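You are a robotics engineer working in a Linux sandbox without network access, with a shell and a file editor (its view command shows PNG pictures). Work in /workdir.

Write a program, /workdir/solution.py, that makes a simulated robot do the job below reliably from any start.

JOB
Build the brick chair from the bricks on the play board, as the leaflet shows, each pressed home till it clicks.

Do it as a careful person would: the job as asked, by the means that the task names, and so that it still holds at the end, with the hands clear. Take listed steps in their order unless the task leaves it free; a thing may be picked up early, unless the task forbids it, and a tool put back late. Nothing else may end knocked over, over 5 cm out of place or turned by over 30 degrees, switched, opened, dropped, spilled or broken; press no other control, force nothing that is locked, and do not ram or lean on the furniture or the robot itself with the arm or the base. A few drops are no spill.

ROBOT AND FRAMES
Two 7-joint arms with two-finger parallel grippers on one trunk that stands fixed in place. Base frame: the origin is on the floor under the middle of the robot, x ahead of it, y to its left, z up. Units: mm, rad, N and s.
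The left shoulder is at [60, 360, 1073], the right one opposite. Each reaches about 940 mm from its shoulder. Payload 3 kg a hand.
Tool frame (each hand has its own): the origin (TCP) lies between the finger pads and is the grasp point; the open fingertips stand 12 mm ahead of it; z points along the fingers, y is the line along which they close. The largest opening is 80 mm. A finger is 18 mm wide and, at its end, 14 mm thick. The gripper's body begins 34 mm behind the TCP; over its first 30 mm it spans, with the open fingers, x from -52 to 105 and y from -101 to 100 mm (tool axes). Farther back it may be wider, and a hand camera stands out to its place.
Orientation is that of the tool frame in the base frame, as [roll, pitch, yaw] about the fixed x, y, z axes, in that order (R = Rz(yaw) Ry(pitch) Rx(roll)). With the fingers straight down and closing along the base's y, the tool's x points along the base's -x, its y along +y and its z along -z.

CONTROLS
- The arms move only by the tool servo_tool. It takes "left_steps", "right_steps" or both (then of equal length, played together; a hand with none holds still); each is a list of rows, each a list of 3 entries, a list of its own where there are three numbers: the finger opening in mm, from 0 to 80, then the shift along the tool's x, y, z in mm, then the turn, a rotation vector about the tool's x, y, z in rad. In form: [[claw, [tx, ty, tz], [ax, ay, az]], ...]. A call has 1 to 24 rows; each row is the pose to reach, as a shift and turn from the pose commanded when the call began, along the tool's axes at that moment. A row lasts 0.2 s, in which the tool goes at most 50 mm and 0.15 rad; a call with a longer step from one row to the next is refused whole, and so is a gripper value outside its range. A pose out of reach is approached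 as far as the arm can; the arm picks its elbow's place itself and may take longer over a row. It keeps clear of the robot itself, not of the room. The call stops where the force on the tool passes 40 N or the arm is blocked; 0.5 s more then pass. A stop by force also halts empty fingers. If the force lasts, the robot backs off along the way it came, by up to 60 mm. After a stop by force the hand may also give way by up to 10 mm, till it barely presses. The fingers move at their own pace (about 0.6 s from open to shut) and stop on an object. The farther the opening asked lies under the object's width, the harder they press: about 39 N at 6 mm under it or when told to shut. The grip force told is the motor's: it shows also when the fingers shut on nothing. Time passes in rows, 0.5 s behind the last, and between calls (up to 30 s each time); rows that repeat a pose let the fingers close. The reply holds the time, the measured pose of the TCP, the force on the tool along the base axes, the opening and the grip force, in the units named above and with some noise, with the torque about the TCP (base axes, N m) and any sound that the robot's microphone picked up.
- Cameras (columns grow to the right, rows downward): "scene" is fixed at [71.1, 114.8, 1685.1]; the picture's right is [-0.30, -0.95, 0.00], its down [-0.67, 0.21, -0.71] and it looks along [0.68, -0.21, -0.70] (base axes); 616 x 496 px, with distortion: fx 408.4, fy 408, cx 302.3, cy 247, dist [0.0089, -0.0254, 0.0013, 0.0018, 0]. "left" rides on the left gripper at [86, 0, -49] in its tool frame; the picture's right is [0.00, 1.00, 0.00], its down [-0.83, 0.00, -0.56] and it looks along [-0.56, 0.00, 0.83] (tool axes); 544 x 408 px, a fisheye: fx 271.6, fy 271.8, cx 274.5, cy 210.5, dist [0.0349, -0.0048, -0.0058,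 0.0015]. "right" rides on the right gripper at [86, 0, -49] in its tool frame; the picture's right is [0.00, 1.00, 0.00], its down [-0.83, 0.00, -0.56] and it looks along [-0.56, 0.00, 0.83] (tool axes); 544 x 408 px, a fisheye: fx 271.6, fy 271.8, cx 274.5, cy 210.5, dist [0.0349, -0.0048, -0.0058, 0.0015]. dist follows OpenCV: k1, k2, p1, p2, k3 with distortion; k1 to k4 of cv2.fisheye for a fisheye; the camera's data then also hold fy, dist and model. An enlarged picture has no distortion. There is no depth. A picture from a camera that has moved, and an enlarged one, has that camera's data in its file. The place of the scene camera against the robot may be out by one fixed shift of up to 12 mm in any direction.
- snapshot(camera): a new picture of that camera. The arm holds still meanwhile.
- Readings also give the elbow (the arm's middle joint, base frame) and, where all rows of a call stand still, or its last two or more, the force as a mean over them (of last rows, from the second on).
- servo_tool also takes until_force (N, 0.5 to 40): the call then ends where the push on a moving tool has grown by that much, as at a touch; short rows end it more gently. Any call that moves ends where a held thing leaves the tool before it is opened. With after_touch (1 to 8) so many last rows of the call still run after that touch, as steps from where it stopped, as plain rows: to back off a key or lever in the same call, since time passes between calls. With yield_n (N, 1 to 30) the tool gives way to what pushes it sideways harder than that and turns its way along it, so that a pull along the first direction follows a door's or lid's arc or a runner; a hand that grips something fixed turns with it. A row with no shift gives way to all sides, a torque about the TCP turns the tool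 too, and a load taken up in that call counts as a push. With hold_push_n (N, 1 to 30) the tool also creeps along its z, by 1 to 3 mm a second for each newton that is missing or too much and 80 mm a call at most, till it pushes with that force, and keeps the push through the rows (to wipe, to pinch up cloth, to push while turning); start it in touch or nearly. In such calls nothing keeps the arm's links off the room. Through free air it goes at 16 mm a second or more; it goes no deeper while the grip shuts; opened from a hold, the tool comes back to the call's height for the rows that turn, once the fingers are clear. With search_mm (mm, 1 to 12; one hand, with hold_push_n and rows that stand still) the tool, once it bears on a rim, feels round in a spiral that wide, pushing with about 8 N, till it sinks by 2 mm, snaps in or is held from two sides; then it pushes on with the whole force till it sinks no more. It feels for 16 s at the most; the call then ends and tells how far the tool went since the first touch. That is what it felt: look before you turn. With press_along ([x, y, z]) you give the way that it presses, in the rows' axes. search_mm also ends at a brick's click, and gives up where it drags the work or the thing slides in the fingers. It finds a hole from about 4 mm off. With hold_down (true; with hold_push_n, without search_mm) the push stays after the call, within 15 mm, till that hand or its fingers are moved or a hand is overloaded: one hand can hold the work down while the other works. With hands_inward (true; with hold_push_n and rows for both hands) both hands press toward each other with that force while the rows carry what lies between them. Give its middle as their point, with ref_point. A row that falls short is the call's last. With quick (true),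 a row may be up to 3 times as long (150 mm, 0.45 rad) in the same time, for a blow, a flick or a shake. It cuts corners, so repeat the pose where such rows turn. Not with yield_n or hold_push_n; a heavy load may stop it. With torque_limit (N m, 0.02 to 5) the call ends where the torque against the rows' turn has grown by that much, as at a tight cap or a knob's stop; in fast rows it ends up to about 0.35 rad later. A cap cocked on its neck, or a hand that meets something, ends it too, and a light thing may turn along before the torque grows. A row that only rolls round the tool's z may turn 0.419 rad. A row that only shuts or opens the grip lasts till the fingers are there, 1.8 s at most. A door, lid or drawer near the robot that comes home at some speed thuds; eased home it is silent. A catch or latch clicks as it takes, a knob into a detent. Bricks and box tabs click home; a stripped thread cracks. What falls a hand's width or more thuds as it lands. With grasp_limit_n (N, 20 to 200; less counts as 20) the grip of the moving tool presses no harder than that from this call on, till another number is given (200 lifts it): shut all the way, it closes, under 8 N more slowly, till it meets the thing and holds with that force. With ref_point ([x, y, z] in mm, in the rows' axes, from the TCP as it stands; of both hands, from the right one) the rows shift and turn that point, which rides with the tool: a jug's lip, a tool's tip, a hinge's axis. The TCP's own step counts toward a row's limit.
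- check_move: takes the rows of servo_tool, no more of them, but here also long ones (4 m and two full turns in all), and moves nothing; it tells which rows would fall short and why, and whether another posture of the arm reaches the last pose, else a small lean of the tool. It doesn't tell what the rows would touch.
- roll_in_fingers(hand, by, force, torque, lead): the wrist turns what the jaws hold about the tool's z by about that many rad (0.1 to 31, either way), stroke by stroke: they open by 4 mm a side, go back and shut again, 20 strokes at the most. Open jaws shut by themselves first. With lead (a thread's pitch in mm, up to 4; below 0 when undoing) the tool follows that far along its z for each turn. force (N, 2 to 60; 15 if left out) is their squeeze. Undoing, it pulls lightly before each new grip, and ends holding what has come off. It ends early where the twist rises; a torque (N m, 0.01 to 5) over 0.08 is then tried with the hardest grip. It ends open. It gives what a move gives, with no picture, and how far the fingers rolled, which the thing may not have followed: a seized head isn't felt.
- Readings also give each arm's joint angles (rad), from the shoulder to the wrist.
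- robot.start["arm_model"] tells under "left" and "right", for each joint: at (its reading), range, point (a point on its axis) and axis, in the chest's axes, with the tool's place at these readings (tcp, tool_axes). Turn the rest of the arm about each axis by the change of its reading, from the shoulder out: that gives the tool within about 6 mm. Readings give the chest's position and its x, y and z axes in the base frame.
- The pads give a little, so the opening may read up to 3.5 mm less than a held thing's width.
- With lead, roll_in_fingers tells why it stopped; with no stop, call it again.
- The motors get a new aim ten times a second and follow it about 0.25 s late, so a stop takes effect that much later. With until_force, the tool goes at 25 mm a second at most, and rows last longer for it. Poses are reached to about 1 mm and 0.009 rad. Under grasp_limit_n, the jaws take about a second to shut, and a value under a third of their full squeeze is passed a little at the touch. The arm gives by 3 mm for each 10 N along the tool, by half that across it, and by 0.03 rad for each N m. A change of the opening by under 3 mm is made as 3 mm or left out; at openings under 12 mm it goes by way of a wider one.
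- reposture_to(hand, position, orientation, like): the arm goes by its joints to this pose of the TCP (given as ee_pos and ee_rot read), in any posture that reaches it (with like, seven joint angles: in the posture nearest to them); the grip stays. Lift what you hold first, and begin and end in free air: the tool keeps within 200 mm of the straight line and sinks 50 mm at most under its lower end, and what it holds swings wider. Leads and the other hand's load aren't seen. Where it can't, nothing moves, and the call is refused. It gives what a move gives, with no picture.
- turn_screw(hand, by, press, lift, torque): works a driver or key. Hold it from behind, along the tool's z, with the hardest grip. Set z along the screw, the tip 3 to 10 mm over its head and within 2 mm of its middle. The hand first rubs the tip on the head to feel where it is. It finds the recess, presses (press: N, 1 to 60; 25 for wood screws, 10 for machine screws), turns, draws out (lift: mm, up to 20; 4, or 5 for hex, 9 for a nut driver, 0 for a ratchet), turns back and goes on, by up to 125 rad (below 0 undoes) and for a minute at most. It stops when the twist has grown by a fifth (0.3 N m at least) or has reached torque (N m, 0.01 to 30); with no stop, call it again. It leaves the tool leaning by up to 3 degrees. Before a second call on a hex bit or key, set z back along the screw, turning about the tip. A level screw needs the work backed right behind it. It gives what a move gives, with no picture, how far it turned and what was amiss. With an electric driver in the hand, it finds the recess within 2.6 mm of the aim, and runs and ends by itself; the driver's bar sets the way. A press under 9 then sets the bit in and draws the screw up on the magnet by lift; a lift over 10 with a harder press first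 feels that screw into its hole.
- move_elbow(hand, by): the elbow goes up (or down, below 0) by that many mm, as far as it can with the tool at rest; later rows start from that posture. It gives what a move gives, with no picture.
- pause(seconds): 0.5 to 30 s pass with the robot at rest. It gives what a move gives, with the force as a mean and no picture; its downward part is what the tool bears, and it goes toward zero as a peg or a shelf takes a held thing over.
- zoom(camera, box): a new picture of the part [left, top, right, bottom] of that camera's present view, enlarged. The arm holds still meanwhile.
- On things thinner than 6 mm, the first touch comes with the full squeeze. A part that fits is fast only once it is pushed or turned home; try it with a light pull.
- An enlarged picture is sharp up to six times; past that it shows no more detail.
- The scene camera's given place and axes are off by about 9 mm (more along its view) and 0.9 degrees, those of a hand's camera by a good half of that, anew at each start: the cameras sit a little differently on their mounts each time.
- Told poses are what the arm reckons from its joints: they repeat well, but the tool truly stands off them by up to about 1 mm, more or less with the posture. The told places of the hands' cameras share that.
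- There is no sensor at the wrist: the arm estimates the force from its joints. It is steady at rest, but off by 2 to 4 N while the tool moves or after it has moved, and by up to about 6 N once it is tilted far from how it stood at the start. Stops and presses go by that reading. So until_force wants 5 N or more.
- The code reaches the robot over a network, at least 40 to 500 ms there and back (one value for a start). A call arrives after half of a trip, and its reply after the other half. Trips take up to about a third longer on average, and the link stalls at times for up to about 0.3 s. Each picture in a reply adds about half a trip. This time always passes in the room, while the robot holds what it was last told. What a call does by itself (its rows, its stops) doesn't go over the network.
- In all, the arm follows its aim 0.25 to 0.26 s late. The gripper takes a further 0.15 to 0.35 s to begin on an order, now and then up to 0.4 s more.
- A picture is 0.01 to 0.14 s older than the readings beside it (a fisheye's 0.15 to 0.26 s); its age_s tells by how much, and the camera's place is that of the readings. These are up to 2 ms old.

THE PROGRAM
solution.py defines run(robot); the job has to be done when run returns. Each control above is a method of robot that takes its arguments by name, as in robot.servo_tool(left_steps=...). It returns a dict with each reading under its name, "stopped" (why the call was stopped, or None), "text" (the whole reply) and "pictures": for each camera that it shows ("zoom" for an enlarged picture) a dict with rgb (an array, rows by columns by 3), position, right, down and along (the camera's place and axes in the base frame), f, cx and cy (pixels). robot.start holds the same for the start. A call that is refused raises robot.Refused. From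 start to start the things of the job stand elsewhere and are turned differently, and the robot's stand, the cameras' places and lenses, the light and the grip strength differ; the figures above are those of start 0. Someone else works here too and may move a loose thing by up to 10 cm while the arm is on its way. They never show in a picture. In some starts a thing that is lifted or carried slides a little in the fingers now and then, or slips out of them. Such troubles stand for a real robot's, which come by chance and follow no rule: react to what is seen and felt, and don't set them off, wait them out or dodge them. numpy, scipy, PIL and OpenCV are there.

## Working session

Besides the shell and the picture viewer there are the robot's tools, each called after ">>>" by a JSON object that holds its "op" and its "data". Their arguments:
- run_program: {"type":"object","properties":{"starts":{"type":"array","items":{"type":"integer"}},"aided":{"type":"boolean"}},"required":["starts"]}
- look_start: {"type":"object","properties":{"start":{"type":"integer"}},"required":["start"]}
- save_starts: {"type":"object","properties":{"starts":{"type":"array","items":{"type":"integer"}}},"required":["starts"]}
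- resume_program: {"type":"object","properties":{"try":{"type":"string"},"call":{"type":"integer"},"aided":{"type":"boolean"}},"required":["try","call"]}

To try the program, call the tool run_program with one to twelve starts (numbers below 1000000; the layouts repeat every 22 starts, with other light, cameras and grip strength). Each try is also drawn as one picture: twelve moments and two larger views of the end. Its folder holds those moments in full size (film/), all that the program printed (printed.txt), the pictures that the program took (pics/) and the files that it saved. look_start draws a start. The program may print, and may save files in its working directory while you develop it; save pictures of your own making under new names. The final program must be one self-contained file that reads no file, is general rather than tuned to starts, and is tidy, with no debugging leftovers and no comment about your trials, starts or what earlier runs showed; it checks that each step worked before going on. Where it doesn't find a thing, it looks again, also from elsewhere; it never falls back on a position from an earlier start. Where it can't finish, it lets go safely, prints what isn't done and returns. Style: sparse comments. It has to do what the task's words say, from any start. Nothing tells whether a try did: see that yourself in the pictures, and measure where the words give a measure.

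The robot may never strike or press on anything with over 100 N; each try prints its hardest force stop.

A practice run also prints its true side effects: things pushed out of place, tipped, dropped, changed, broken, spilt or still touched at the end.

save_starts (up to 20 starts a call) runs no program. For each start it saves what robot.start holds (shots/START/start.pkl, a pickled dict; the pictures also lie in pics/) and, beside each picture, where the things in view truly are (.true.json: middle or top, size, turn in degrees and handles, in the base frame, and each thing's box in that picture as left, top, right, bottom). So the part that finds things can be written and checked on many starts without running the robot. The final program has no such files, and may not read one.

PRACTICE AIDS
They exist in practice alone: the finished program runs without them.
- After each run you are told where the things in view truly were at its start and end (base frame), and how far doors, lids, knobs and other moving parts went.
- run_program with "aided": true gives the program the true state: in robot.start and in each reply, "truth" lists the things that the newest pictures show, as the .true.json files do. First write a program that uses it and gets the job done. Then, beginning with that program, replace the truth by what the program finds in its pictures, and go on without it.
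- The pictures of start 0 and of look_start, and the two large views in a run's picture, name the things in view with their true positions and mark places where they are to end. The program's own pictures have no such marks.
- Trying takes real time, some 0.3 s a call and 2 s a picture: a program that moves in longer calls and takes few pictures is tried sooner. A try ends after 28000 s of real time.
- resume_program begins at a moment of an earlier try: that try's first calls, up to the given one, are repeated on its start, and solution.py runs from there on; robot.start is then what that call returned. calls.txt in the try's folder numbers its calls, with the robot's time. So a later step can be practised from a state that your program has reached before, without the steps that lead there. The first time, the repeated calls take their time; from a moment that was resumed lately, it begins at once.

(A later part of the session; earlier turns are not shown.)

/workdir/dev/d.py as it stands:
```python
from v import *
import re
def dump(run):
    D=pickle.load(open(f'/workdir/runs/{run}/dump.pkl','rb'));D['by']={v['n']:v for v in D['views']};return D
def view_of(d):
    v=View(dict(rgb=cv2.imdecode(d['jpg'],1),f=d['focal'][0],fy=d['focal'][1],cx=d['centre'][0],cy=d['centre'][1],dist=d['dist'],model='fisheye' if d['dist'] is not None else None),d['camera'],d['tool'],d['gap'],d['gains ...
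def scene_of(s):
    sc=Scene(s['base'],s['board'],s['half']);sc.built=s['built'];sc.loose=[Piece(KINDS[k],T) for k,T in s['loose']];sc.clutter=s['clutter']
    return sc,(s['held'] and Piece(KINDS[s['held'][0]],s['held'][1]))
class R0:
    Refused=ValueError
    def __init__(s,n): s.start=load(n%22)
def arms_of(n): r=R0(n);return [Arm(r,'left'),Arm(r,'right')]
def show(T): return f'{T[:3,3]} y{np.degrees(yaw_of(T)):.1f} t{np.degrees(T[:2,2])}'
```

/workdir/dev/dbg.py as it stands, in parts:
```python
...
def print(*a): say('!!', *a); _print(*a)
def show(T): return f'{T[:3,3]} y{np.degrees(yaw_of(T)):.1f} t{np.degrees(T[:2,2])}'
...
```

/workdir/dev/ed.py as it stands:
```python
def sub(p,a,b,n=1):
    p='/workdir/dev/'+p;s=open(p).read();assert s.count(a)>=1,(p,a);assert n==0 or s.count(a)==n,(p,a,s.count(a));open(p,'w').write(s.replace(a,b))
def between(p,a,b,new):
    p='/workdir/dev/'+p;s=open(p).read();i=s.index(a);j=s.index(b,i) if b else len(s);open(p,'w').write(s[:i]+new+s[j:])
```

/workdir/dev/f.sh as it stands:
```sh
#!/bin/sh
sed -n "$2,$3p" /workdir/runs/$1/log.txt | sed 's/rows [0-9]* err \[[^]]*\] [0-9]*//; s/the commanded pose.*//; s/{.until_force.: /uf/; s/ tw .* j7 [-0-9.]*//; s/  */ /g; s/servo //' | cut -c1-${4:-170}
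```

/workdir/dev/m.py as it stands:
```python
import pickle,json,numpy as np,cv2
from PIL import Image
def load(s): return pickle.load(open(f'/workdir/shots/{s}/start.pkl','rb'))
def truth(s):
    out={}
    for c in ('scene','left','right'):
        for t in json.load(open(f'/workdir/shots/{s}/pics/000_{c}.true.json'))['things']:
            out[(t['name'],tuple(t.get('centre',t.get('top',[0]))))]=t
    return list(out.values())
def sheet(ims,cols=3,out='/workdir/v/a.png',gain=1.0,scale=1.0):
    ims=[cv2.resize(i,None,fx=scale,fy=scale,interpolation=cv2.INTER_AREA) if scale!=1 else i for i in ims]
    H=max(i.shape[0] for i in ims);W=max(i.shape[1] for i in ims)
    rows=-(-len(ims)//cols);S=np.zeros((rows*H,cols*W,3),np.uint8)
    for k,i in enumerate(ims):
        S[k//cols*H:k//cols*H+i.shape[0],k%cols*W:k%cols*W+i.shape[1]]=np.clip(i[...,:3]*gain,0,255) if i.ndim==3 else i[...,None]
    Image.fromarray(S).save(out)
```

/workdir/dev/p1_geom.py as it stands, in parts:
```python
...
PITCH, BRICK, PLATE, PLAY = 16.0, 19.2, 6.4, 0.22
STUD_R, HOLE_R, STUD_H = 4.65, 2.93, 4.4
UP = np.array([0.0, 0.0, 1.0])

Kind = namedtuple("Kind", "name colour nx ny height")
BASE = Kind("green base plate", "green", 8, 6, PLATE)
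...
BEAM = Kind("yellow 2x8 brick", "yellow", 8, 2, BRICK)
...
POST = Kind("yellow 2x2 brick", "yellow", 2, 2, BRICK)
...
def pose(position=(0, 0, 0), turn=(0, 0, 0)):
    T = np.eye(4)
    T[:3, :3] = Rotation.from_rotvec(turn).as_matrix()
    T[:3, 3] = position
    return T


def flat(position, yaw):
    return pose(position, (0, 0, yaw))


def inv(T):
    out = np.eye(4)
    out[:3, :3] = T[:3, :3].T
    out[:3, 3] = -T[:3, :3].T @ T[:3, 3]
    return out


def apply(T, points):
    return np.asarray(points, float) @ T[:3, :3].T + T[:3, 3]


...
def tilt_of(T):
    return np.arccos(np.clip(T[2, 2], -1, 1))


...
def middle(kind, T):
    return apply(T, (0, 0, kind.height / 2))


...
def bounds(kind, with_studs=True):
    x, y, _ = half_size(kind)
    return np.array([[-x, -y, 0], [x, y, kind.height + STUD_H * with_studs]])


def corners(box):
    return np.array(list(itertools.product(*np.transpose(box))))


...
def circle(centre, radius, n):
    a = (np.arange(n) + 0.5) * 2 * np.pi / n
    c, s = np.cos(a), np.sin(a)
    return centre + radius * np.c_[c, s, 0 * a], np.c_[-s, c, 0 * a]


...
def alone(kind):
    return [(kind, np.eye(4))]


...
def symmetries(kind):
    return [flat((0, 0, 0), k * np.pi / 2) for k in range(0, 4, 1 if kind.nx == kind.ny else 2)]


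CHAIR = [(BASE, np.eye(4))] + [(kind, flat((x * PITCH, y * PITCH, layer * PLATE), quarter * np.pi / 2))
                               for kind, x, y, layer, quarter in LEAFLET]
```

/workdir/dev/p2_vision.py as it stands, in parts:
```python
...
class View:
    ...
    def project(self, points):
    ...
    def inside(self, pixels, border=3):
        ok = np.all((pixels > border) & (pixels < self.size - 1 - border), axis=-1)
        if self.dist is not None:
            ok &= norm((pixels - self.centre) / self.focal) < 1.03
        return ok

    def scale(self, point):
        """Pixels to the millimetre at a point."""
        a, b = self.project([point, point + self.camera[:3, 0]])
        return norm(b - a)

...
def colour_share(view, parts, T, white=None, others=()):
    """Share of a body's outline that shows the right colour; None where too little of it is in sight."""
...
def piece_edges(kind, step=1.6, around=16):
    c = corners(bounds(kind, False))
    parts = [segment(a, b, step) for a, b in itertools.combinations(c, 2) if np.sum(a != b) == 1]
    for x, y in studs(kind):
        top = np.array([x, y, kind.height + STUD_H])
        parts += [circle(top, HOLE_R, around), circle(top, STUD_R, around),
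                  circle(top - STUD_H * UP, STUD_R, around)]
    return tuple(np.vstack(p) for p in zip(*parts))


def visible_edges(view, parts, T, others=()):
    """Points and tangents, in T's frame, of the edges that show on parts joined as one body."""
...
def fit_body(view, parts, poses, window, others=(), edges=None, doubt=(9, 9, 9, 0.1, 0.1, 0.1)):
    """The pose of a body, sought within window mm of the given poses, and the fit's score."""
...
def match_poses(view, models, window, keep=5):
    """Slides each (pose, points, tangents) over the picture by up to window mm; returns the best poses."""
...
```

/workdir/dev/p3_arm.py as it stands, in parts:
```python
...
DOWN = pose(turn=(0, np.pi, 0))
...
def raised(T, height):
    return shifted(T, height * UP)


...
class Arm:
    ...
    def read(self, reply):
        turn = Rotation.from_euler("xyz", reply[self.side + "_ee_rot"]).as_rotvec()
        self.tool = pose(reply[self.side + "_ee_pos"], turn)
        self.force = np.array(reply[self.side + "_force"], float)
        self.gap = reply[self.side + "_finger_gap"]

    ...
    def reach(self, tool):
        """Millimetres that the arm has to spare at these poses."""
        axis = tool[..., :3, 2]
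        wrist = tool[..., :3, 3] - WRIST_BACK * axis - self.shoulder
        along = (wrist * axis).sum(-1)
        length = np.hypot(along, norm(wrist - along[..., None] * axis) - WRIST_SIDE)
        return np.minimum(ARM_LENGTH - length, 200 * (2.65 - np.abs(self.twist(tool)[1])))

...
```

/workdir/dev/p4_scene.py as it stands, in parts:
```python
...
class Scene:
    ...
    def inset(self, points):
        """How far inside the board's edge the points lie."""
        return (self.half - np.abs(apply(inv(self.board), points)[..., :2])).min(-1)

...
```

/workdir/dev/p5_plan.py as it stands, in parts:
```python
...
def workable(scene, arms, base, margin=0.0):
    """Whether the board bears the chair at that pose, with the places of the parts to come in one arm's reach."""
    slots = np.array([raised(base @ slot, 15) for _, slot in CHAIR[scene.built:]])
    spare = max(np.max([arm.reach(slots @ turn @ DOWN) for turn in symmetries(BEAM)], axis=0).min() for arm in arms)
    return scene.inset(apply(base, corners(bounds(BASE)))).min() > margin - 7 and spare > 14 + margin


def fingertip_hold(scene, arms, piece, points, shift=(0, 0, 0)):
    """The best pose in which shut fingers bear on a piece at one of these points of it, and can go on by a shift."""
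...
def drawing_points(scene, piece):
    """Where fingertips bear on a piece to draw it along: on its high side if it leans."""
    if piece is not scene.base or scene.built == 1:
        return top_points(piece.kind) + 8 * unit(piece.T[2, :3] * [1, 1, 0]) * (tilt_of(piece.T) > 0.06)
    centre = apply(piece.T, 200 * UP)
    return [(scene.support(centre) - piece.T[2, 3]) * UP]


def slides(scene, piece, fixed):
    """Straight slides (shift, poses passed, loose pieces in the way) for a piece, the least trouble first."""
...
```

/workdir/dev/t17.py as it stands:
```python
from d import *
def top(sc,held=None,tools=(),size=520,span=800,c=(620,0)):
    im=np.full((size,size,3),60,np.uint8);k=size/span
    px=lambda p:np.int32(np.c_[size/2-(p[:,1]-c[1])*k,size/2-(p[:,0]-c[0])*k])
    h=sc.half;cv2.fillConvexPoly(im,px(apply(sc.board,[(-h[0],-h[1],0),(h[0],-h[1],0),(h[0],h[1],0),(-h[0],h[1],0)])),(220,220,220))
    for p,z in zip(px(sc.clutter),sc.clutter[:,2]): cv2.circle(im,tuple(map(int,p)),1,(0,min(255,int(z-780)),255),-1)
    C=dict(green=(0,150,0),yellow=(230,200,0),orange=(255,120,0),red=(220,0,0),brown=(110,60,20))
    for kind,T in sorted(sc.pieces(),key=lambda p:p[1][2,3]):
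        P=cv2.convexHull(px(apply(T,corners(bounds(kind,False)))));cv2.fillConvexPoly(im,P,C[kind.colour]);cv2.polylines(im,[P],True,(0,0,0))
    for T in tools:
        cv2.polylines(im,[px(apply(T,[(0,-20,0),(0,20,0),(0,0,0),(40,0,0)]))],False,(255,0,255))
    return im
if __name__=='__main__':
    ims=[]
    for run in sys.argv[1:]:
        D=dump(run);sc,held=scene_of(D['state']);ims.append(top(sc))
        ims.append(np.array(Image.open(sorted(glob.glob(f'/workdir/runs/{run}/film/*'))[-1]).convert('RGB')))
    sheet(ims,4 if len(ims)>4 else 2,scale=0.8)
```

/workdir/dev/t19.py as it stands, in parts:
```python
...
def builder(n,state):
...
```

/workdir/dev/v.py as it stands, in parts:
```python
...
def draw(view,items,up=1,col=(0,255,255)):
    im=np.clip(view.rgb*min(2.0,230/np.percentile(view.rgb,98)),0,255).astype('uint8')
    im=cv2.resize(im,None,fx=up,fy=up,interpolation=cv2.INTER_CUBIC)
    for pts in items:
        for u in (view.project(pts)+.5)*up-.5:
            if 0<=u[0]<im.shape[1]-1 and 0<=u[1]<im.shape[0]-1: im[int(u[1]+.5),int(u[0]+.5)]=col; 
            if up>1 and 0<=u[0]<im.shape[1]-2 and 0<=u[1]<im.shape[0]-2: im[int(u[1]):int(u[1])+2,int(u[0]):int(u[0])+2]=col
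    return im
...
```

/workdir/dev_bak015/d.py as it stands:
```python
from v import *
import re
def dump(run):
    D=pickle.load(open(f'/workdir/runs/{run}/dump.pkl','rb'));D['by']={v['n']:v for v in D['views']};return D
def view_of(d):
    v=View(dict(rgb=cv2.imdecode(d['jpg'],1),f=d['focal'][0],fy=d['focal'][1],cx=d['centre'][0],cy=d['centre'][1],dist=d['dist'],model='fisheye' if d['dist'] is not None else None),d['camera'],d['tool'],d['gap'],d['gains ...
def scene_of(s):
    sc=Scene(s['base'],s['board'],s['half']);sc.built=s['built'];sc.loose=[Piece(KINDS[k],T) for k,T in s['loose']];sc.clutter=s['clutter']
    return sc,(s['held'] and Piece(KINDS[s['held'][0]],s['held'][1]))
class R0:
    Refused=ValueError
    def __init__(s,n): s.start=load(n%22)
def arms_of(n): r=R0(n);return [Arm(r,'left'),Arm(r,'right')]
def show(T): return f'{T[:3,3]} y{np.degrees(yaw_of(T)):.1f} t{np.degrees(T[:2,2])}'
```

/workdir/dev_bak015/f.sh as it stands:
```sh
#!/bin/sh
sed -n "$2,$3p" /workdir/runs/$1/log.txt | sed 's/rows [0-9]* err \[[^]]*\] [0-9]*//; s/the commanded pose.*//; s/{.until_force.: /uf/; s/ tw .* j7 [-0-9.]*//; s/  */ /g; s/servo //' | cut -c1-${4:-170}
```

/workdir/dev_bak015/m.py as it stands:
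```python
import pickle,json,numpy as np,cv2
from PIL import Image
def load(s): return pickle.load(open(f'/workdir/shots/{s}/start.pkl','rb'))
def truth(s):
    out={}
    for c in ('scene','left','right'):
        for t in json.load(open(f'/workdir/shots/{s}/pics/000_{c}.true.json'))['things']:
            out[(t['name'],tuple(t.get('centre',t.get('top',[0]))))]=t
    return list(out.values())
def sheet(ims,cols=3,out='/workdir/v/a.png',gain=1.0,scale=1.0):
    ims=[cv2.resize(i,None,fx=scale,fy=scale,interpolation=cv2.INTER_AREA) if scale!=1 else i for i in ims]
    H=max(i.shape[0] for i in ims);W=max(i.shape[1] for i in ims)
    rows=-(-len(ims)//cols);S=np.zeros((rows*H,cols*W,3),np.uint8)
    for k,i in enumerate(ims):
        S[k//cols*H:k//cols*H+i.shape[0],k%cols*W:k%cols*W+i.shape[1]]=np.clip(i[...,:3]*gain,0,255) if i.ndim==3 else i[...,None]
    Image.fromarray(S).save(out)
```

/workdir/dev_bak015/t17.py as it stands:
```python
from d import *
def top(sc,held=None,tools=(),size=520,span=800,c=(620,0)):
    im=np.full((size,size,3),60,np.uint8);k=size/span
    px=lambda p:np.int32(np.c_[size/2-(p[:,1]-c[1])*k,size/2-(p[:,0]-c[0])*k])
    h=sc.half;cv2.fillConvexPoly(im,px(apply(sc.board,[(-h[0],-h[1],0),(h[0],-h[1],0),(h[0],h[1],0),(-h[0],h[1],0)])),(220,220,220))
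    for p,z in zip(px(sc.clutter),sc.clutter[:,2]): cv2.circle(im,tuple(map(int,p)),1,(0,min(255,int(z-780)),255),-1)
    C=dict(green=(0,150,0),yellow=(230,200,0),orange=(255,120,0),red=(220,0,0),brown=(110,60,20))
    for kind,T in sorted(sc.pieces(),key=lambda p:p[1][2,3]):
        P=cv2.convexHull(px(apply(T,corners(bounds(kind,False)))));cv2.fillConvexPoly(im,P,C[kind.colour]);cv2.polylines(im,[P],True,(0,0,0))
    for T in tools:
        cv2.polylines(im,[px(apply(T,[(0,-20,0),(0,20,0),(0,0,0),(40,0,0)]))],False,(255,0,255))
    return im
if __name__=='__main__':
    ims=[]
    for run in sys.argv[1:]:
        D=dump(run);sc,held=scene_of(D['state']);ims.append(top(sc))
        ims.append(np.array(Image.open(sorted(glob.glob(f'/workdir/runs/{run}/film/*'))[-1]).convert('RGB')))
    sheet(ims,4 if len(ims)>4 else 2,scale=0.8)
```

```bash
cd /workdir/dev; export OMP_NUM_THREADS=1; python3 t17.py 017_start63 017_start66; cat > t27.py <<'E'
from t19 import *
D=dump('017_start63');st=D['state'];b=builder(63,st);sc=b.scene
print(show(sc.base.T),show(sc.board),sc.half)
print([ (a.side,a.shoulder) for a in b.arms])
for p in sc.loose: print(p.kind.name,show(p.T))
pts=drawing_points(sc,sc.base)
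h=fingertip_hold(sc,b.arms,sc.base,pts);print('hold',h and (h.arm.side,show(h.tool),h.arm.reach(h.tool)))
S=slides(sc,sc.base,());print(len(S))
for sh,sw,bl in S[:30]:
    g=workable(sc,b.arms,sw[-1][1],12)
    if g: print(sh,[p.kind.name for p in bl],g,bool(fingertip_hold(sc,b.arms,sc.base,pts,sh)))
E
python3 t27.py; grep -i -E 'stand|shoulder|chest' ../runs/017_start63/*.txt | head -5; ls ../runs/017_start63
```

```text
[928.36 -52.19 788.57] y164.6 t[ 0.14 -0.05] [757.41 -65.2  786.64] y135.0 t[0. 0.] [251.02 171.12]
[('left', array([  59.9,  359.9, 1072.8])), ('right', array([  59.9, -360.1, 1072.8]))]
yellow 2x8 brick [ 867.63 -322.5   786.51] y28.2 t[ 8.07 -8.02]
yellow 2x2 brick [627.62  33.25 787.19] y37.3 t[ 0.59 -0.34]
yellow 2x8 brick [750.2   -6.99 788.6 ] y133.7 t[-0.09 -0.61]
yellow 2x2 brick [ 736.69 -245.88  788.62] y56.1 t[ 0.13 -0.24]
yellow 2x2 brick [741.66 163.11 787.04] y37.7 t[-0.15 -0.67]
yellow 2x2 brick [683.   -76.38 788.38] y58.7 t[ 0.11 -0.14]
orange 2x6 brick [ 643.3  -166.12  790.05] y143.6 t[-0.8  -1.84]
red 2x6 plate [652.16  89.67 788.18] y135.9 t[ 0.29 -0.43]
red 2x6 plate [743.66  85.65 787.99] y129.0 t[ 0.35 -0.36]
brown 2x2 brick [ 817.77 -234.56  787.85] y72.5 t[-0.28 -0.06]
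brown 2x2 brick [811.48  97.18 787.46] y17.5 t[-0.21 -0.77]
brown 2x2 brick [624.2  -54.27 788.83] y32.0 t[-0.22 -0.94]
orange 2x6 plate [529.47 -29.04 789.57] y134.6 t[-0.4  -0.55]
brown 2x2 brick [628.67 190.68 779.23] y46.7 t[-0.02 -0.83]
hold ('right', '[876.02 -63.88 816.81] y-20.7 t[30.48 10.85]', np.float64(27.034499578848227))
86
calls.txt
dump.pkl
film
film.png
log.txt
pics
printed.txt
solution.py
```

View /workdir/v/a.png

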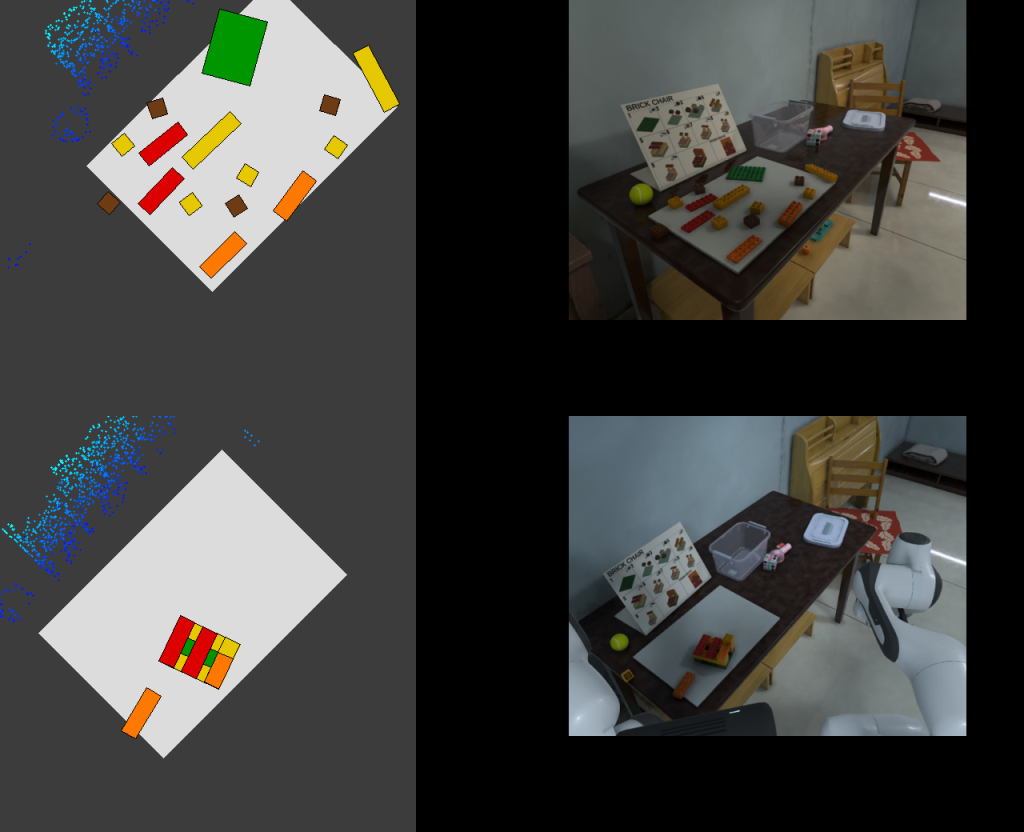

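```bash
cd /workdir/dev; export OMP_NUM_THREADS=1; grep -nE '^(>|!!)' ../runs/017_start66/log.txt | tail -48 | cut -c1-170; python3 - <<'E'
from d import *
D=dump('017_start66')
for v in D['views'][-1:]:
    for t in v['truth']: print(t)
E
```

```text
353:> pick [built 9, cpu 73] G(yellow 2x2 brick [ 682.28 -129.71  789.33] y79.5 t[ 0.24 -0.05] right cost 11 open 46 direct True lean [0.05 0.24] spare 140) 
362:> mount [built 9, cpu 74]
367:> press_home [built 9, cpu 75] [571.54 -37.02 851.89] y-115.3 t[ 0.28 -0.33]
375:> finish_part [built 9, cpu 75] 
382:> pick [built 10, cpu 77] G(yellow 2x2 brick [724.12 -76.38 788.89] y82.6 t[ 0.07 -0.18] right cost 1 open 46 direct True lean [0.18 0.07] spare 82) 
390:> mount [built 10, cpu 77]
395:> press_home [built 10, cpu 78] [515.04  -9.   855.34] y-115.2 t[-0.76 -1.83]
403:> finish_part [built 10, cpu 78] 
410:> pick [built 11, cpu 80] G(orange 2x6 plate [432.59  63.86 789.63] y134.8 t[-0.2   0.08] left cost 14 open 46 direct True lean [-0.08 -0.2 ] spare 327) 
419:> mount [built 11, cpu 80]
424:> press_home [built 11, cpu 81] [545.5  -25.82 866.85] y155.2 t[-0.25  0.48]
448:> finish_part [built 11, cpu 81] 
455:> pick [built 12, cpu 83] G(yellow 2x2 brick [560.16 330.02 782.19] y51.1 t[-0.15 -0.69] left cost 12 open 46 direct True lean [ 0.69 -0.15] spare 183) 
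463:> mount [built 12, cpu 84]
465:!! Trying again: the yellow 2x2 brick is no longer between the fingers
466:> search [built 12, cpu 84]
500:> pick [built 12, cpu 91] G(yellow 2x2 brick [ 628.75 -201.34  785.36] y64.1 t[ -7.73 -16.4 ] right cost 8 open 46 direct True lean [16.68 -7.86] spare 251) 
508:> mount [built 12, cpu 91]
510:!! Trying again: the yellow 2x2 brick is no longer between the fingers
511:> search [built 12, cpu 91]
548:> pick [built 12, cpu 101] G(yellow 2x2 brick [ 596.39 -121.72  790.15] y69.6 t[0.41 0.18] right cost 9 open 46 direct True lean [ 7.87 -2.58] spare 235) 
556:> mount [built 12, cpu 101]
561:> press_home [built 12, cpu 103] [572.29 -39.74 878.3 ] y-115.2 t[3.75 7.66]
568:> finish_part [built 12, cpu 103] 
575:> search [built 13, cpu 104]
606:!! Trying again: no yellow 2x2 brick is to be seen
607:> search [built 13, cpu 109]
638:!! Trying again: no yellow 2x2 brick is to be seen
639:> search [built 13, cpu 115]
671:!! Trying again: no yellow 2x2 brick is to be seen
672:> search [built 13, cpu 121]
706:!! Trying again: no yellow 2x2 brick is to be seen
707:> search [built 13, cpu 127]
741:!! Trying again: no yellow 2x2 brick is to be seen
742:> search [built 13, cpu 134]
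774:!! Trying again: no yellow 2x2 brick is to be seen
775:> search [built 13, cpu 140]
806:!! Trying again: no yellow 2x2 brick is to be seen
807:> search [built 13, cpu 145]
841:!! Trying again: no yellow 2x2 brick is to be seen
842:> search [built 13, cpu 152]
877:!! Trying again: no yellow 2x2 brick is to be seen
878:> search [built 13, cpu 158]
911:!! Trying again: no yellow 2x2 brick is to be seen
912:> search [built 13, cpu 164]
945:!! Trying again: no yellow 2x2 brick is to be seen
946:> search [built 13, cpu 171]
981:!! Not done, as no yellow 2x2 brick is to be seen. Still to go on: yellow 2x2 brick, orange 2x6 brick
{'name': 'green base plate', 'centre': [564.0, 16.0, 794.0], 'size': [96.0, 128.0, 11.0], 'yaw': -25.0, 'tilt': 0, 'foot_top_z': [789.0, 800.0]}
{'name': 'brown two-by-two brick', 'centre': [573.0, -42.0, 807.0], 'size': [32.0, 32.0, 23.0], 'yaw': -25.0, 'tilt': 0, 'foot_top_z': [795.0, 819.0]}
{'name': 'brown two-by-two brick', 'centre': [515.0, -14.0, 807.0], 'size': [32.0, 32.0, 23.0], 'yaw': 155.0, 'tilt': 0, 'foot_top_z': [795.0, 819.0]}
{'name': 'brown two-by-two brick', 'centre': [556.0, 73.0, 807.0], 'size': [32.0, 32.0, 23.0], 'yaw': -25.0, 'tilt': 0, 'foot_top_z': [795.0, 819.0]}
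{'name': 'brown two-by-two brick', 'centre': [614.0, 45.0, 807.0], 'size': [32.0, 32.0, 23.0], 'yaw': -115.0, 'tilt': 0, 'foot_top_z': [795.0, 819.0]}
{'name': 'yellow two-by-eight brick', 'centre': [535.0, 29.0, 826.0], 'size': [128.0, 32.0, 23.0], 'yaw': -115.0, 'tilt': 0, 'foot_top_z': [815.0, 838.0]}
{'name': 'yellow two-by-eight brick', 'centre': [593.0, 2.0, 826.0], 'size': [128.0, 32.0, 23.0], 'yaw': 65.0, 'tilt': 0, 'foot_top_z': [815.0, 838.0]}
{'name': 'red two-by-six building plate', 'centre': [585.0, 59.0, 839.0], 'size': [96.0, 32.0, 11.0], 'yaw': 155.0, 'tilt': 0, 'foot_top_z': [834.0, 844.0]}
{'name': 'red two-by-six building plate', 'centre': [564.0, 16.0, 839.0], 'size': [96.0, 32.0, 11.0], 'yaw': -25.0, 'tilt': 0, 'foot_top_z': [834.0, 844.0]}
{'name': 'yellow two-by-two brick', 'centre': [515.0, -14.0, 846.0], 'size': [32.0, 32.0, 23.0], 'yaw': 65.0, 'tilt': 0, 'foot_top_z': [834.0, 857.0]}
{'name': 'yellow two-by-two brick', 'centre': [518.0, 334.0, 797.0], 'size': [32.0, 32.0, 23.0], 'yaw': -51.0, 'tilt': 128, 'foot_top_z': [777.0, 816.0]}
{'name': 'orange two-by-six building plate', 'centre': [544.0, -28.0, 858.0], 'size': [96.0, 32.0, 11.0], 'yaw': -25.0, 'tilt': 0, 'foot_top_z': [853.0, 864.0]}
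{'name': 'yellow two-by-two brick', 'centre': [573.0, -42.0, 871.0], 'size': [32.0, 32.0, 23.0], 'yaw': -115.0, 'tilt': 0, 'foot_top_z': [860.0, 883.0]}
{'name': 'yellow two-by-two brick', 'centre': [573.0, -42.0, 846.0], 'size': [32.0, 32.0, 23.0], 'yaw': 65.0, 'tilt': 0, 'foot_top_z': [834.0, 857.0]}
{'name': 'orange two-by-six brick', 'centre': [448.0, 129.0, 801.0], 'size': [96.0, 32.0, 23.0], 'yaw': -31.0, 'tilt': 0, 'foot_top_z': [789.0, 812.0]}
{'name': 'play board', 'centre': [662.0, 30.0, 784.0], 'size': [500.0, 340.0, 9.0], 'yaw': -45.0, 'tilt': 0, 'foot_top_z': [780.0, 789.0]}
```

```bash
cd /workdir/dev; export OMP_NUM_THREADS=1; cat >> t27.py <<'E'
for sh,sw,bl in S:
    T=sw[-1][1]
    slots = np.array([raised(T @ slot, 15) for _, slot in CHAIR[1:]])
    spare = max(np.max([arm.reach(slots @ turn @ DOWN) for turn in symmetries(BEAM)], axis=0).min() for arm in b.arms)
    ins=sc.inset(apply(T, corners(bounds(BASE)))).min()
    if spare>0: print(sh,round(spare),round(ins),[p.kind.name for p in bl],bool(fingertip_hold(sc,b.arms,sc.base,pts,sh)))
E
python3 t27.py | tail -n +19
```

```text
[-161.68  -66.97    0.  ] 0 66 ['yellow 2x8 brick'] False
[-200.    0.    0.] 11 87 ['yellow 2x8 brick', 'yellow 2x2 brick'] False
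[-184.78  -76.54    0.  ] 25 43 ['yellow 2x8 brick', 'yellow 2x2 brick'] False
[-141.42 -141.42    0.  ] 1 28 ['brown 2x2 brick', 'yellow 2x2 brick'] True
[-169.71 -169.71    0.  ] 35 -12 ['yellow 2x2 brick', 'brown 2x2 brick'] True
[-169.71  169.71    0.  ] 15 -32 ['brown 2x2 brick', 'red 2x6 plate', 'yellow 2x2 brick'] True
[-240.    0.    0.] 47 58 ['yellow 2x8 brick', 'yellow 2x2 brick', 'brown 2x2 brick'] False
[-221.73  -91.84    0.  ] 65 6 ['orange 2x6 brick', 'yellow 2x8 brick', 'yellow 2x2 brick'] False
[-221.73   91.84    0.  ] 29 60 ['yellow 2x8 brick', 'red 2x6 plate', 'red 2x6 plate', 'yellow 2x2 brick'] False
```

```bash
cd /workdir/runs; for r in 01[3-7]_*; do n=$(grep -c 'no longer between' $r/log.txt); echo "$r slips $n: $(grep 'no longer between' $r/log.txt | sed 's/.*again: the //; s/ is no.*//' | tr '\n' ';')"; done | grep -v 'slips 0'; ls -d 01[3-7]_* | wc -l; cd ../dev; ./f.sh 017_start66 455 466; ./f.sh 017_start66 500 511
```

```text
014_start16 slips 1: yellow 2x2 brick;
014_start18 slips 2: yellow 2x8 brick;yellow 2x8 brick;
015_start18 slips 1: yellow 2x8 brick;
015_start54 slips 1: yellow 2x2 brick;
016_start14 slips 2: yellow 2x2 brick;yellow 2x2 brick;
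016_start16 slips 1: yellow 2x2 brick;
017_start59 slips 1: brown 2x2 brick;
017_start60 slips 1: brown 2x2 brick;
017_start66 slips 2: yellow 2x2 brick;yellow 2x2 brick;
51
> pick [built 12, cpu 83] G(yellow 2x2 brick [560.16 330.02 782.19] y51.1 t[-0.15 -0.69] left cost 12 open 46 direct True lean [ 0.69 -0.15] spare 183) 
 #496 l t746.1 [560.3 330.2 853.3] F[0.5 0.1 0.7] g49.7 
 fit #498 locate yellow 2x2 brick+0 w10 s=0.89 [562.29 331.42 781.33] y51.1 t[-0.08 -0.16] d[ 2.13 1.39 -0.85]
 #500 l t749.8 [562.3 331.1 830.9] F[-0.6 1.2 1.5] g45.7 
 #501 l t752.2 [562.3 331.6 801.8] F[1.1 0.7 3.2] g45.7 uf9} 
 #502 l t754.6 [562.2 331.6 801.8] F[1.2 0.8 1.8] g31.0 
 #503 l t756.2 [562.3 331.4 841.3] F[ 1. -0.1 -0.4] g31.0 
 fit #505 measure_held yellow 2x2 brick+0 w4 s=0.83 [562.96 331.28 821.14] y51.2 t[ 0.13 -0.03] d[ 0.21 0.32 -0.08]
> mount [built 12, cpu 84]
 #507 l t760.4 [564.8 268.5 853.5] F[0.2 2.4 1.5] g0.0 stopped in row 5 (left hand): the held thing left the tool; 
!! Trying again: the yellow 2x2 brick is no longer between the fingers
> search [built 12, cpu 84]
> pick [built 12, cpu 91] G(yellow 2x2 brick [ 628.75 -201.34 785.36] y64.1 t[ -7.73 -16.4 ] right cost 8 open 46 direct True lean [16.68 -7.86] spare 251) 
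 #561 r t826.7 [ 626.7 -207.9 853.3] F[ 0.5 1.5 -0.5] g50.0 
 fit #563 locate yellow 2x2 brick+0 w10 s=0.90 [ 628.73 -198.84 785.87] y63.5 t[ -8.03 -15.98] d[-0.02 2.5 0.51]
 #565 r t830.4 [ 625.6 -204.2 832.5] F[ 0.1 0.1 -0.5] g46.1 
 #566 r t832.8 [ 626.1 -203.8 802.8] F[0.1 0.6 1. ] g46.1 uf9} 
 #567 r t834.8 [ 626.2 -203.9 802.9] F[0.1 0.7 0.9] g31.0 
 #568 r t836.4 [ 625.5 -203.6 842.8] F[ 0.4 1.6 -0.6] g31.0 
 fit #570 measure_held yellow 2x2 brick+0 w4 s=0.81 [ 628.41 -197.96 826. ] y63.6 t[ -7.93 -16.01] d[0.63 1. 0.48]
> mount [built 12, cpu 91]
 #572 r t841.5 [586.8 -81.8 906. ] F[ 0.3 0. -1.7] g0.0 thud stopped in row 10 (right hand): the held thing left the tool; 
!! Trying again: the yellow 2x2 brick is no longer between the fingers
> search [built 12, cpu 91]
```

```bash
cd /workdir/dev; export OMP_NUM_THREADS=1; cat v.py | head -40; cat > t28.py <<'E'
from d import *
D=dump('017_start66');P=np.array([518,334,797.])
ims=[]
for d in D['views']:
    if d['n']<500: continue
    v=view_of(d);p=v.project(P)
    if v.dist is None and v.inside(p,30) and (apply(inv(v.camera),P)[2]>0):
        s=v.scale(P);print(d['n'],d['side'],round(s,1),v.eye)
        r=int(32*s);x,y=map(int,p)
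        im=np.pad(np.uint8(np.clip(v.rgb,0,255)),((r,r),(r,r),(0,0)))[y:y+2*r,x:x+2*r]
        ims.append(cv2.resize(im,(400,400)))
sheet(ims[:8],4)
E
python3 t28.py
```

```text
import sys,pickle,json,glob,time
from PIL import Image
for f in sorted(glob.glob('/workdir/dev/p[0-9]_*.py')): exec(compile(open(f).read(),f,'exec'))
from m import sheet,truth,load
np.set_printoptions(precision=2,suppress=True,linewidth=200)
def kind_of(t):
    return [k for k in KINDS if k.colour in t['name'] and sorted([k.nx*16,k.ny*16])==sorted(t['size'][:2]) and abs(k.height+4.2-t['size'][2])<2][0]
def true_pose(t):
    k=kind_of(t); y=np.radians(t['yaw'])+(np.pi/2 if k is BASE else 0)
    return flat(np.array(t['centre'])-[0,0,(k.height+STUD_H)/2],y)
def draw(view,items,up=1,col=(0,255,255)):
    im=np.clip(view.rgb*min(2.0,230/np.percentile(view.rgb,98)),0,255).astype('uint8')
    im=cv2.resize(im,None,fx=up,fy=up,interpolation=cv2.INTER_CUBIC)
    for pts in items:
        for u in (view.project(pts)+.5)*up-.5:
            if 0<=u[0]<im.shape[1]-1 and 0<=u[1]<im.shape[0]-1: im[int(u[1]+.5),int(u[0]+.5)]=col; 
            if up>1 and 0<=u[0]<im.shape[1]-2 and 0<=u[1]<im.shape[0]-2: im[int(u[1]):int(u[1])+2,int(u[0]):int(u[0])+2]=col
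    return im
def hyps(view,kind,c,tilts=((0,0),),n=None):
    out=[]
    per=np.pi/2 if kind.nx==kind.ny else np.pi
    for a,b in tilts:
        for y in np.arange(0,per,1.6/(kind.nx*8)):
            T=pose(c)@flat((0,0,0),y)@pose(turn=(a,b,0))@pose((0,0,-kind.height/2))
            out.append((T,*visible_edges(view,kind,T,step=3,around=8)))
    return out
514 left 5.6 [ 432.49  264.77 1064.18]
535 left 4.6 [ 493.58  318.29 1056.37]
602 left 4.8 [ 484.29  295.66 1049.97]
679 left 4.1 [ 480.91  280.05 1036.77]
727 left 5.1 [ 480.01  283.22 1032.57]
770 left 4.7 [ 312.39  136.88 1048.37]
776 left 4.8 [ 481.89  290.71 1059.87]
814 left 4.8 [ 432.11  151.16 1117.37]
820 left 4.8 [ 314.66  144.77 1030.87]
826 left 4.2 [ 482.69  258.62 1059.67]
864 left 4.8 [ 434.11  155.13 1102.77]
870 left 4.4 [ 318.22  153.08 1031.27]
876 left 4.3 [ 493.67  317.99 1048.87]
919 left 3.2 [ 337.39  178.97 1037.57]
925 left 4.7 [ 487.54  306.43 1057.37]
973 left 4.7 [ 489.22  311.58 1054.77]
1011 left 4.9 [ 437.68  170.45 1098.07]
1017 left 3.2 [ 343.62  184.1  1058.57]
1023 left 4.6 [ 492.88  316.71 1056.47]
1061 left 4.8 [ 433.21  151.58 1100.97]
1067 left 1.6 [ 341.26  181.33 1039.67]
1073 left 5.3 [ 481.21  266.9  1056.67]
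1111 left 4.7 [ 432.61  155.51 1102.97]
1122 left 4.8 [ 481.5   287.07 1035.07]
1165 left 4.5 [ 322.17  160.38 1047.37]
1171 left 4.6 [ 491.69  315.42 1059.07]
1209 left 4.9 [ 435.59  166.1  1118.47]
1215 left 3.2 [ 344.22  184.3  1058.07]
1221 left 4.5 [ 491.89  315.72 1032.47]
```

View /workdir/v/a.png

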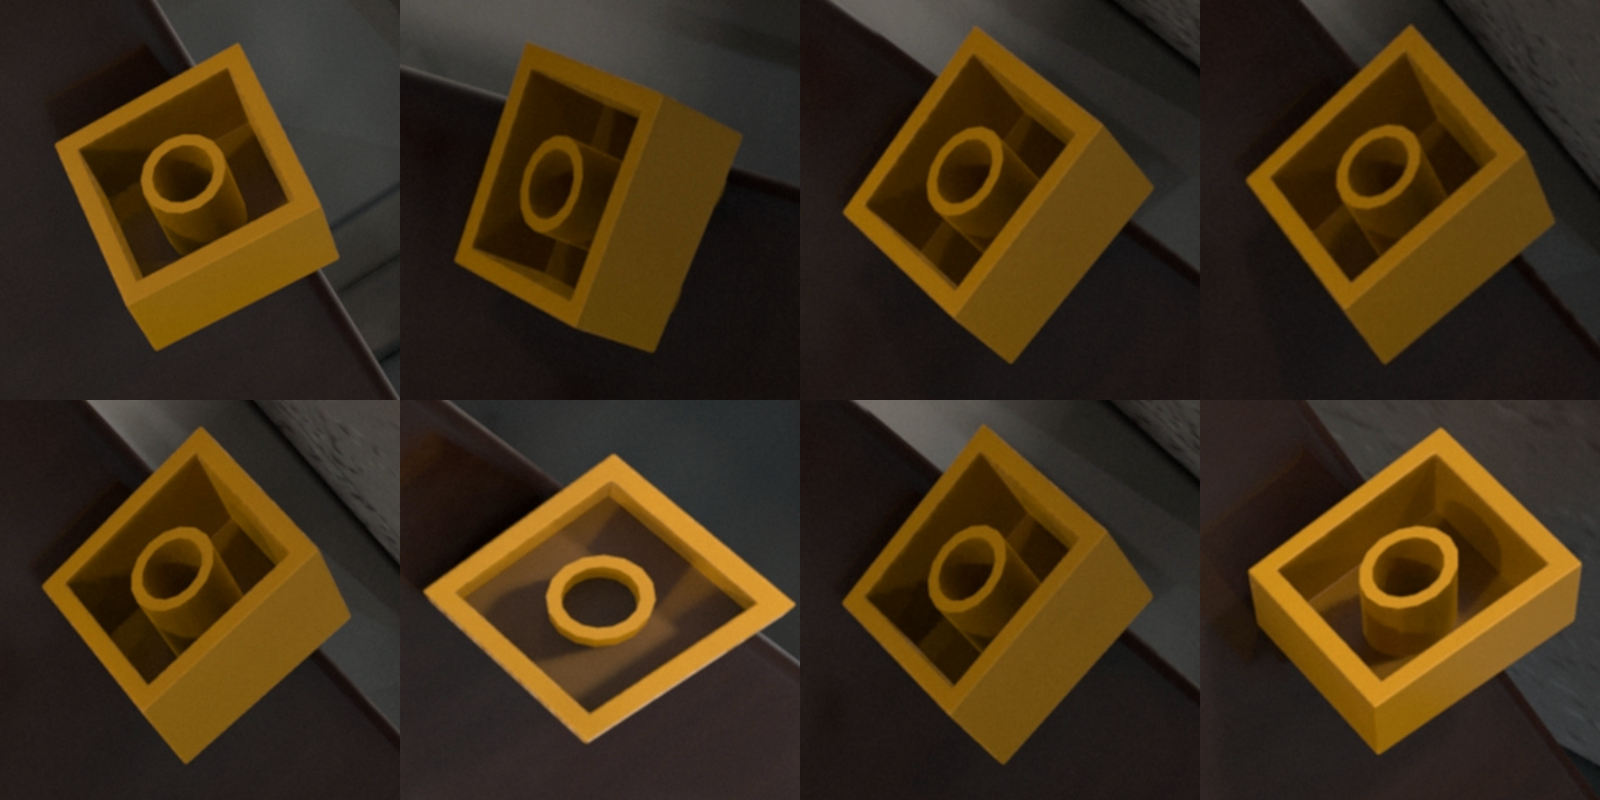

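```bash
cd /workdir/dev; export OMP_NUM_THREADS=1; rm -rf ../dev_bak017; cp -r . ../dev_bak017; python3 - <<'E'
from ed import *
sub('p1_geom.py','STUD_R, HOLE_R, STUD_H = 4.65, 2.93, 4.4\n','STUD_R, HOLE_R, STUD_H = 4.65, 2.93, 4.4\nWALL, TUBE_RADII = 2.9, (6.4, 4.8)\n')
sub('p2_vision.py','''                  circle(top - STUD_H * UP, STUD_R, around)]
''','''                  circle(top - STUD_H * UP, STUD_R, around)]
    if kind.nx == 2:
        rim = (c - WALL * np.sign(c))[[0, 2, 6, 4, 0]]
        parts += [*map(segment, rim, rim[1:], [step] * 4), *(circle(np.zeros(3), r, around) for r in TUBE_RADII)]
''')
E
cat > t29.py <<'E'
from d import *
D=dump('017_start66');P=np.array([518,334,797.])
ims=[]
def tumbled(view,kind,centre,window):
    poses=[flat(centre,yaw)@pose(turn=(0,tip,0))@pose((0,0,-kind.height/2)) for tip in np.radians([90,127,180]) for yaw in np.arange(0,2*np.pi if tip<3 else np.pi/2,0.1)]
    models=[(T,*visible_edges(view,alone(kind),T)) for T in poses]
    return max((fit_body(view,alone(kind),[T],3) for T in match_poses(view,[m for m in models if len(m[1])>40],window,4)),key=lambda f:f[1])
for n in (514,535,602,679,727,770,776,814):
    v=view_of(D['by'][n]);t=time.time()
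    T,s=tumbled(v,POST,P+[5,-4,-2],18);print(n,round(s,2),middle(POST,T),np.degrees(tilt_of(T)),time.time()-t,colour_share(v,alone(POST),T))
    im=draw(v,[apply(T,visible_edges(v,alone(POST),T)[0])],2);r=int(64*v.scale(P));x,y=map(int,2*v.project(P))
    ims.append(cv2.resize(np.pad(im,((r,r),(r,r),(0,0)))[y:y+2*r,x:x+2*r],(400,400),interpolation=cv2.INTER_AREA))
sheet(ims,4)
E
python3 t29.py
```

```text
514 0.86 [517.48 332.57 799.48] 128.60445302605288 0.3444037437438965 1.0
535 0.83 [517.19 332.54 799.82] 128.32410900758697 0.3191816806793213 1.0
602 0.83 [517.24 332.49 800.06] 128.2397466474862 0.3276791572570801 1.0
679 0.84 [517.42 332.51 800.48] 128.44881874338725 0.34818005561828613 0.9952830188679245
727 0.83 [517.47 332.11 799.7 ] 128.34697338086565 0.3633086681365967 1.0
770 0.74 [515.75 331.43 800.11] 128.5068682216542 0.34868478775024414 0.8820754716981132
776 0.78 [517.31 332.36 800.08] 128.04218378386082 0.3490560054779053 1.0
814 0.92 [516.41 333.32 799.7 ] 128.46064106107008 0.3463718891143799 0.9858490566037735
```

View /workdir/v/a.png

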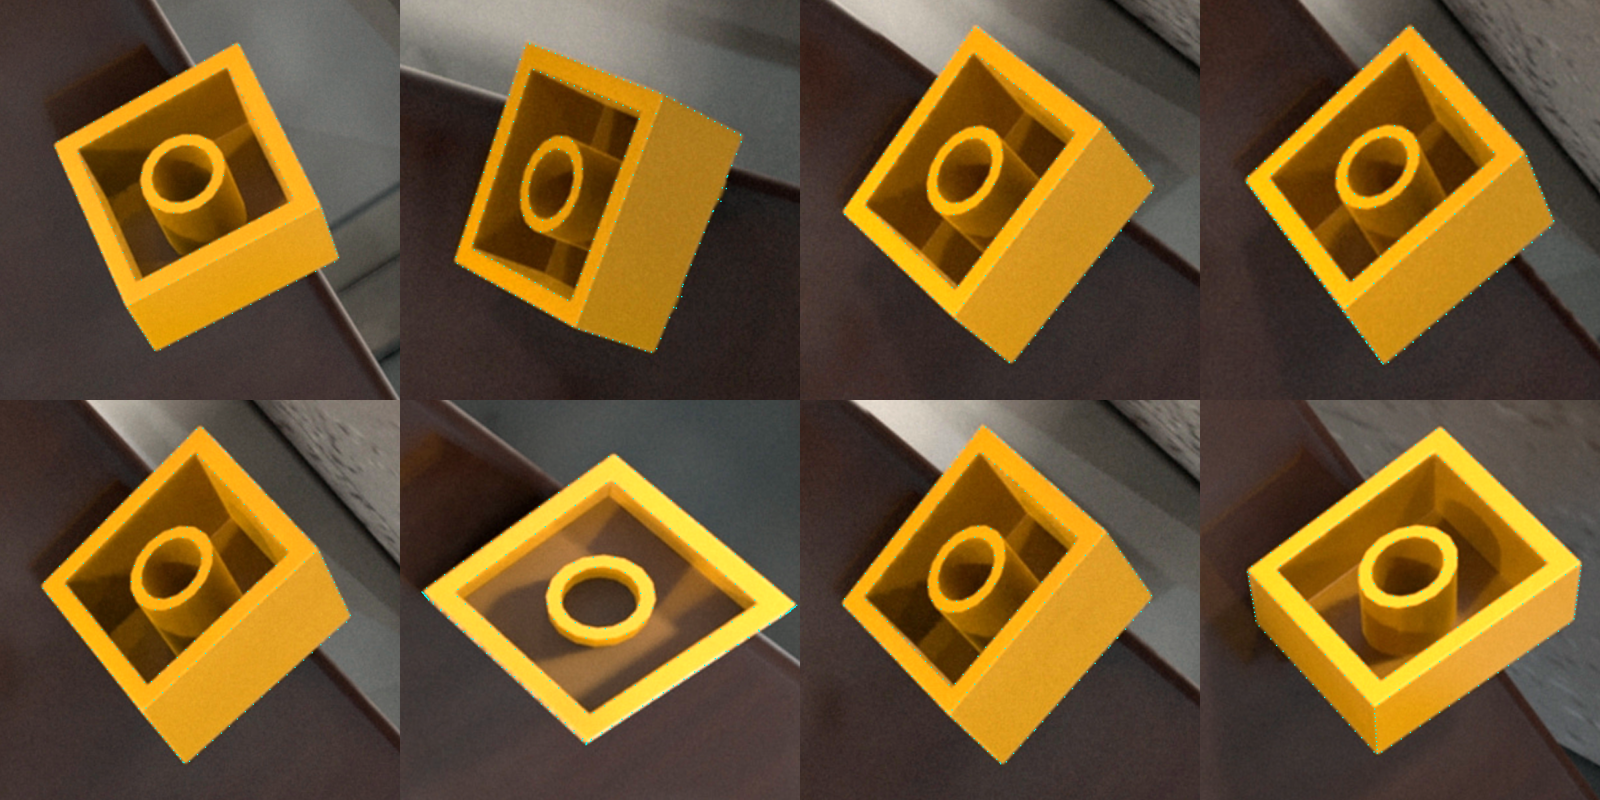

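```bash
cd /workdir/dev; export OMP_NUM_THREADS=1; cat > t30.py <<'E'
exec(open('t29.py').read().split('for n in')[0])
import d as dd, v as vv
V=[view_of(D['by'][n]) for n in (514,535,602,727,776,814)]
Ts=[tumbled(v,POST,P+[5,-4,-2],18)[0] for v in V]
def sc(w,r):
    vv.WALL=w;vv.TUBE_RADII=r;piece_edges.cache_clear()
    f=[fit_body(v,alone(POST),[T],2) for v,T in zip(V,Ts)]
    print(w,r,np.round(np.mean([s for _,s in f]),3),np.mean([middle(POST,T) for T,_ in f],0))
for w in (2.6,2.9,3.2,3.5): sc(w,(6.4,4.8))
for r in ((6.1,4.8),(6.7,4.8),(6.4,4.5),(6.4,5.1)): sc(2.9,r)
E
python3 t30.py; cat ps2.py; cat ps3.py
```

```text
2.6 (6.4, 4.8) 0.708 [517.28 332.67 799.47]
2.9 (6.4, 4.8) 0.84 [517.18 332.56 799.81]
3.2 (6.4, 4.8) 0.85 [517.01 332.34 800.46]
3.5 (6.4, 4.8) 0.769 [516.99 332.3  800.51]
2.9 (6.1, 4.8) 0.798 [517.17 332.55 799.85]
2.9 (6.7, 4.8) 0.825 [517.21 332.6  799.7 ]
2.9 (6.4, 4.5) 0.848 [517.16 332.54 799.9 ]
2.9 (6.4, 5.1) 0.798 [517.19 332.57 799.8 ]
import re,sys,glob,numpy as np
rows=[]
for f in sorted(glob.glob('/workdir/runs/01[345]_*/log.txt')):
    L=open(f).read().split('\n');cur=None
    for l in L:
        if l.startswith('> press_home'): cur=[]
        elif l.startswith('PRESS') and cur is not None:
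            rows.append((f.split('/')[3],int(l.split()[1]),cur));cur=None
        elif cur is not None and 'REL' in l:
            F=np.array(re.search(r'F\[([^\]]*)\]',l)[1].split(),float);R=np.array(re.search(r'REL \[([^\]]*)\]',l)[1].split(),float)
            cur.append((F[2],*R,'click' in l,'search_mm' in l))
import pickle;pickle.dump(rows,open('/tmp/ps2.pkl','wb'))
ok=[];bad=[]
for run,b,cur in rows:
    # bear-down sequences
    i=0;c=cur
    while i<len(c):
        if c[i][3]<4.9 and i+1<len(c) and c[i+1][3]<4.9 and not c[i][5] and not c[i+1][5]:
            j=i
            while j+1<len(c) and c[j+1][3]<4.9 and not c[j+1][5] and not c[j][4]: j+=1
            s=c[i:j+1];(ok if s[-1][4] else bad).append((run,b,s));i=j+1
            if s[-1][4]: break
        else: i+=1
print(len(rows),len(ok),len(bad))
def zs(s): return [x[3] for x in s if not x[4]]
h=lambda v:' '.join(f'{a:.1f}:{n}' for a,n in zip(np.arange(1,5,.2),np.histogram(v,np.arange(1,5.1,.2))[0]) if n)
for name,S in (('ok',ok),('bad',bad)):
    print(name,'first',h([zs(s)[0] for _,_,s in S if zs(s)]))
    print(name,'second',h([zs(s)[1] for _,_,s in S if len(zs(s))>1]))
    print(name,'mean2-3',h([np.mean(zs(s)[1:3]) for _,_,s in S if len(zs(s))>1]))
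print('click force',np.percentile([s[-2][0] for _,_,s in ok],[0,10,50,90,97,100]))
for run,b,s in bad: print(run,b,' '.join(f'{x[0]:.0f}:{x[3]:.1f}' for x in s))
print()
for run,b,s in ok:
    if np.mean(zs(s)[:3])>3.55: print(run,b,' '.join(f'{x[0]:.0f}:{x[3]:.1f}' for x in s))
import pickle,numpy as np,collections
rows=[r for r in pickle.load(open('/tmp/ps2.pkl','rb')) if r[0][:3] in('014','015')]
C=collections.Counter();S=[]
for run,b,c in rows:
    t=[i for i in range(1,len(c)) if c[i][3]<5.2 and c[i-1][3]>5.2]
    sp=[i for i in range(len(c)) if c[i][5]];cl=[i for i in range(len(c)) if c[i][4]]
    C[(len(t),'spiral' if sp else '','click' if cl else 'no')]+=1
    if len(t)>1 or sp: S.append(f'{run[1:3]}_{run[9:]} p{b} '+' '.join(f'({c[i][1]:.1f},{c[i][2]:.1f}){c[i][3]:.1f}' for i in t)+(f' SP({c[sp[0]][1]:.1f},{c[sp[0]][2]:.1f}){c[sp[0]][3]:.1f}' if sp else '')+(' OK' if cl else ' NO'))
for k in sorted(C): print(k,C[k])
print('\n'.join(S))
```

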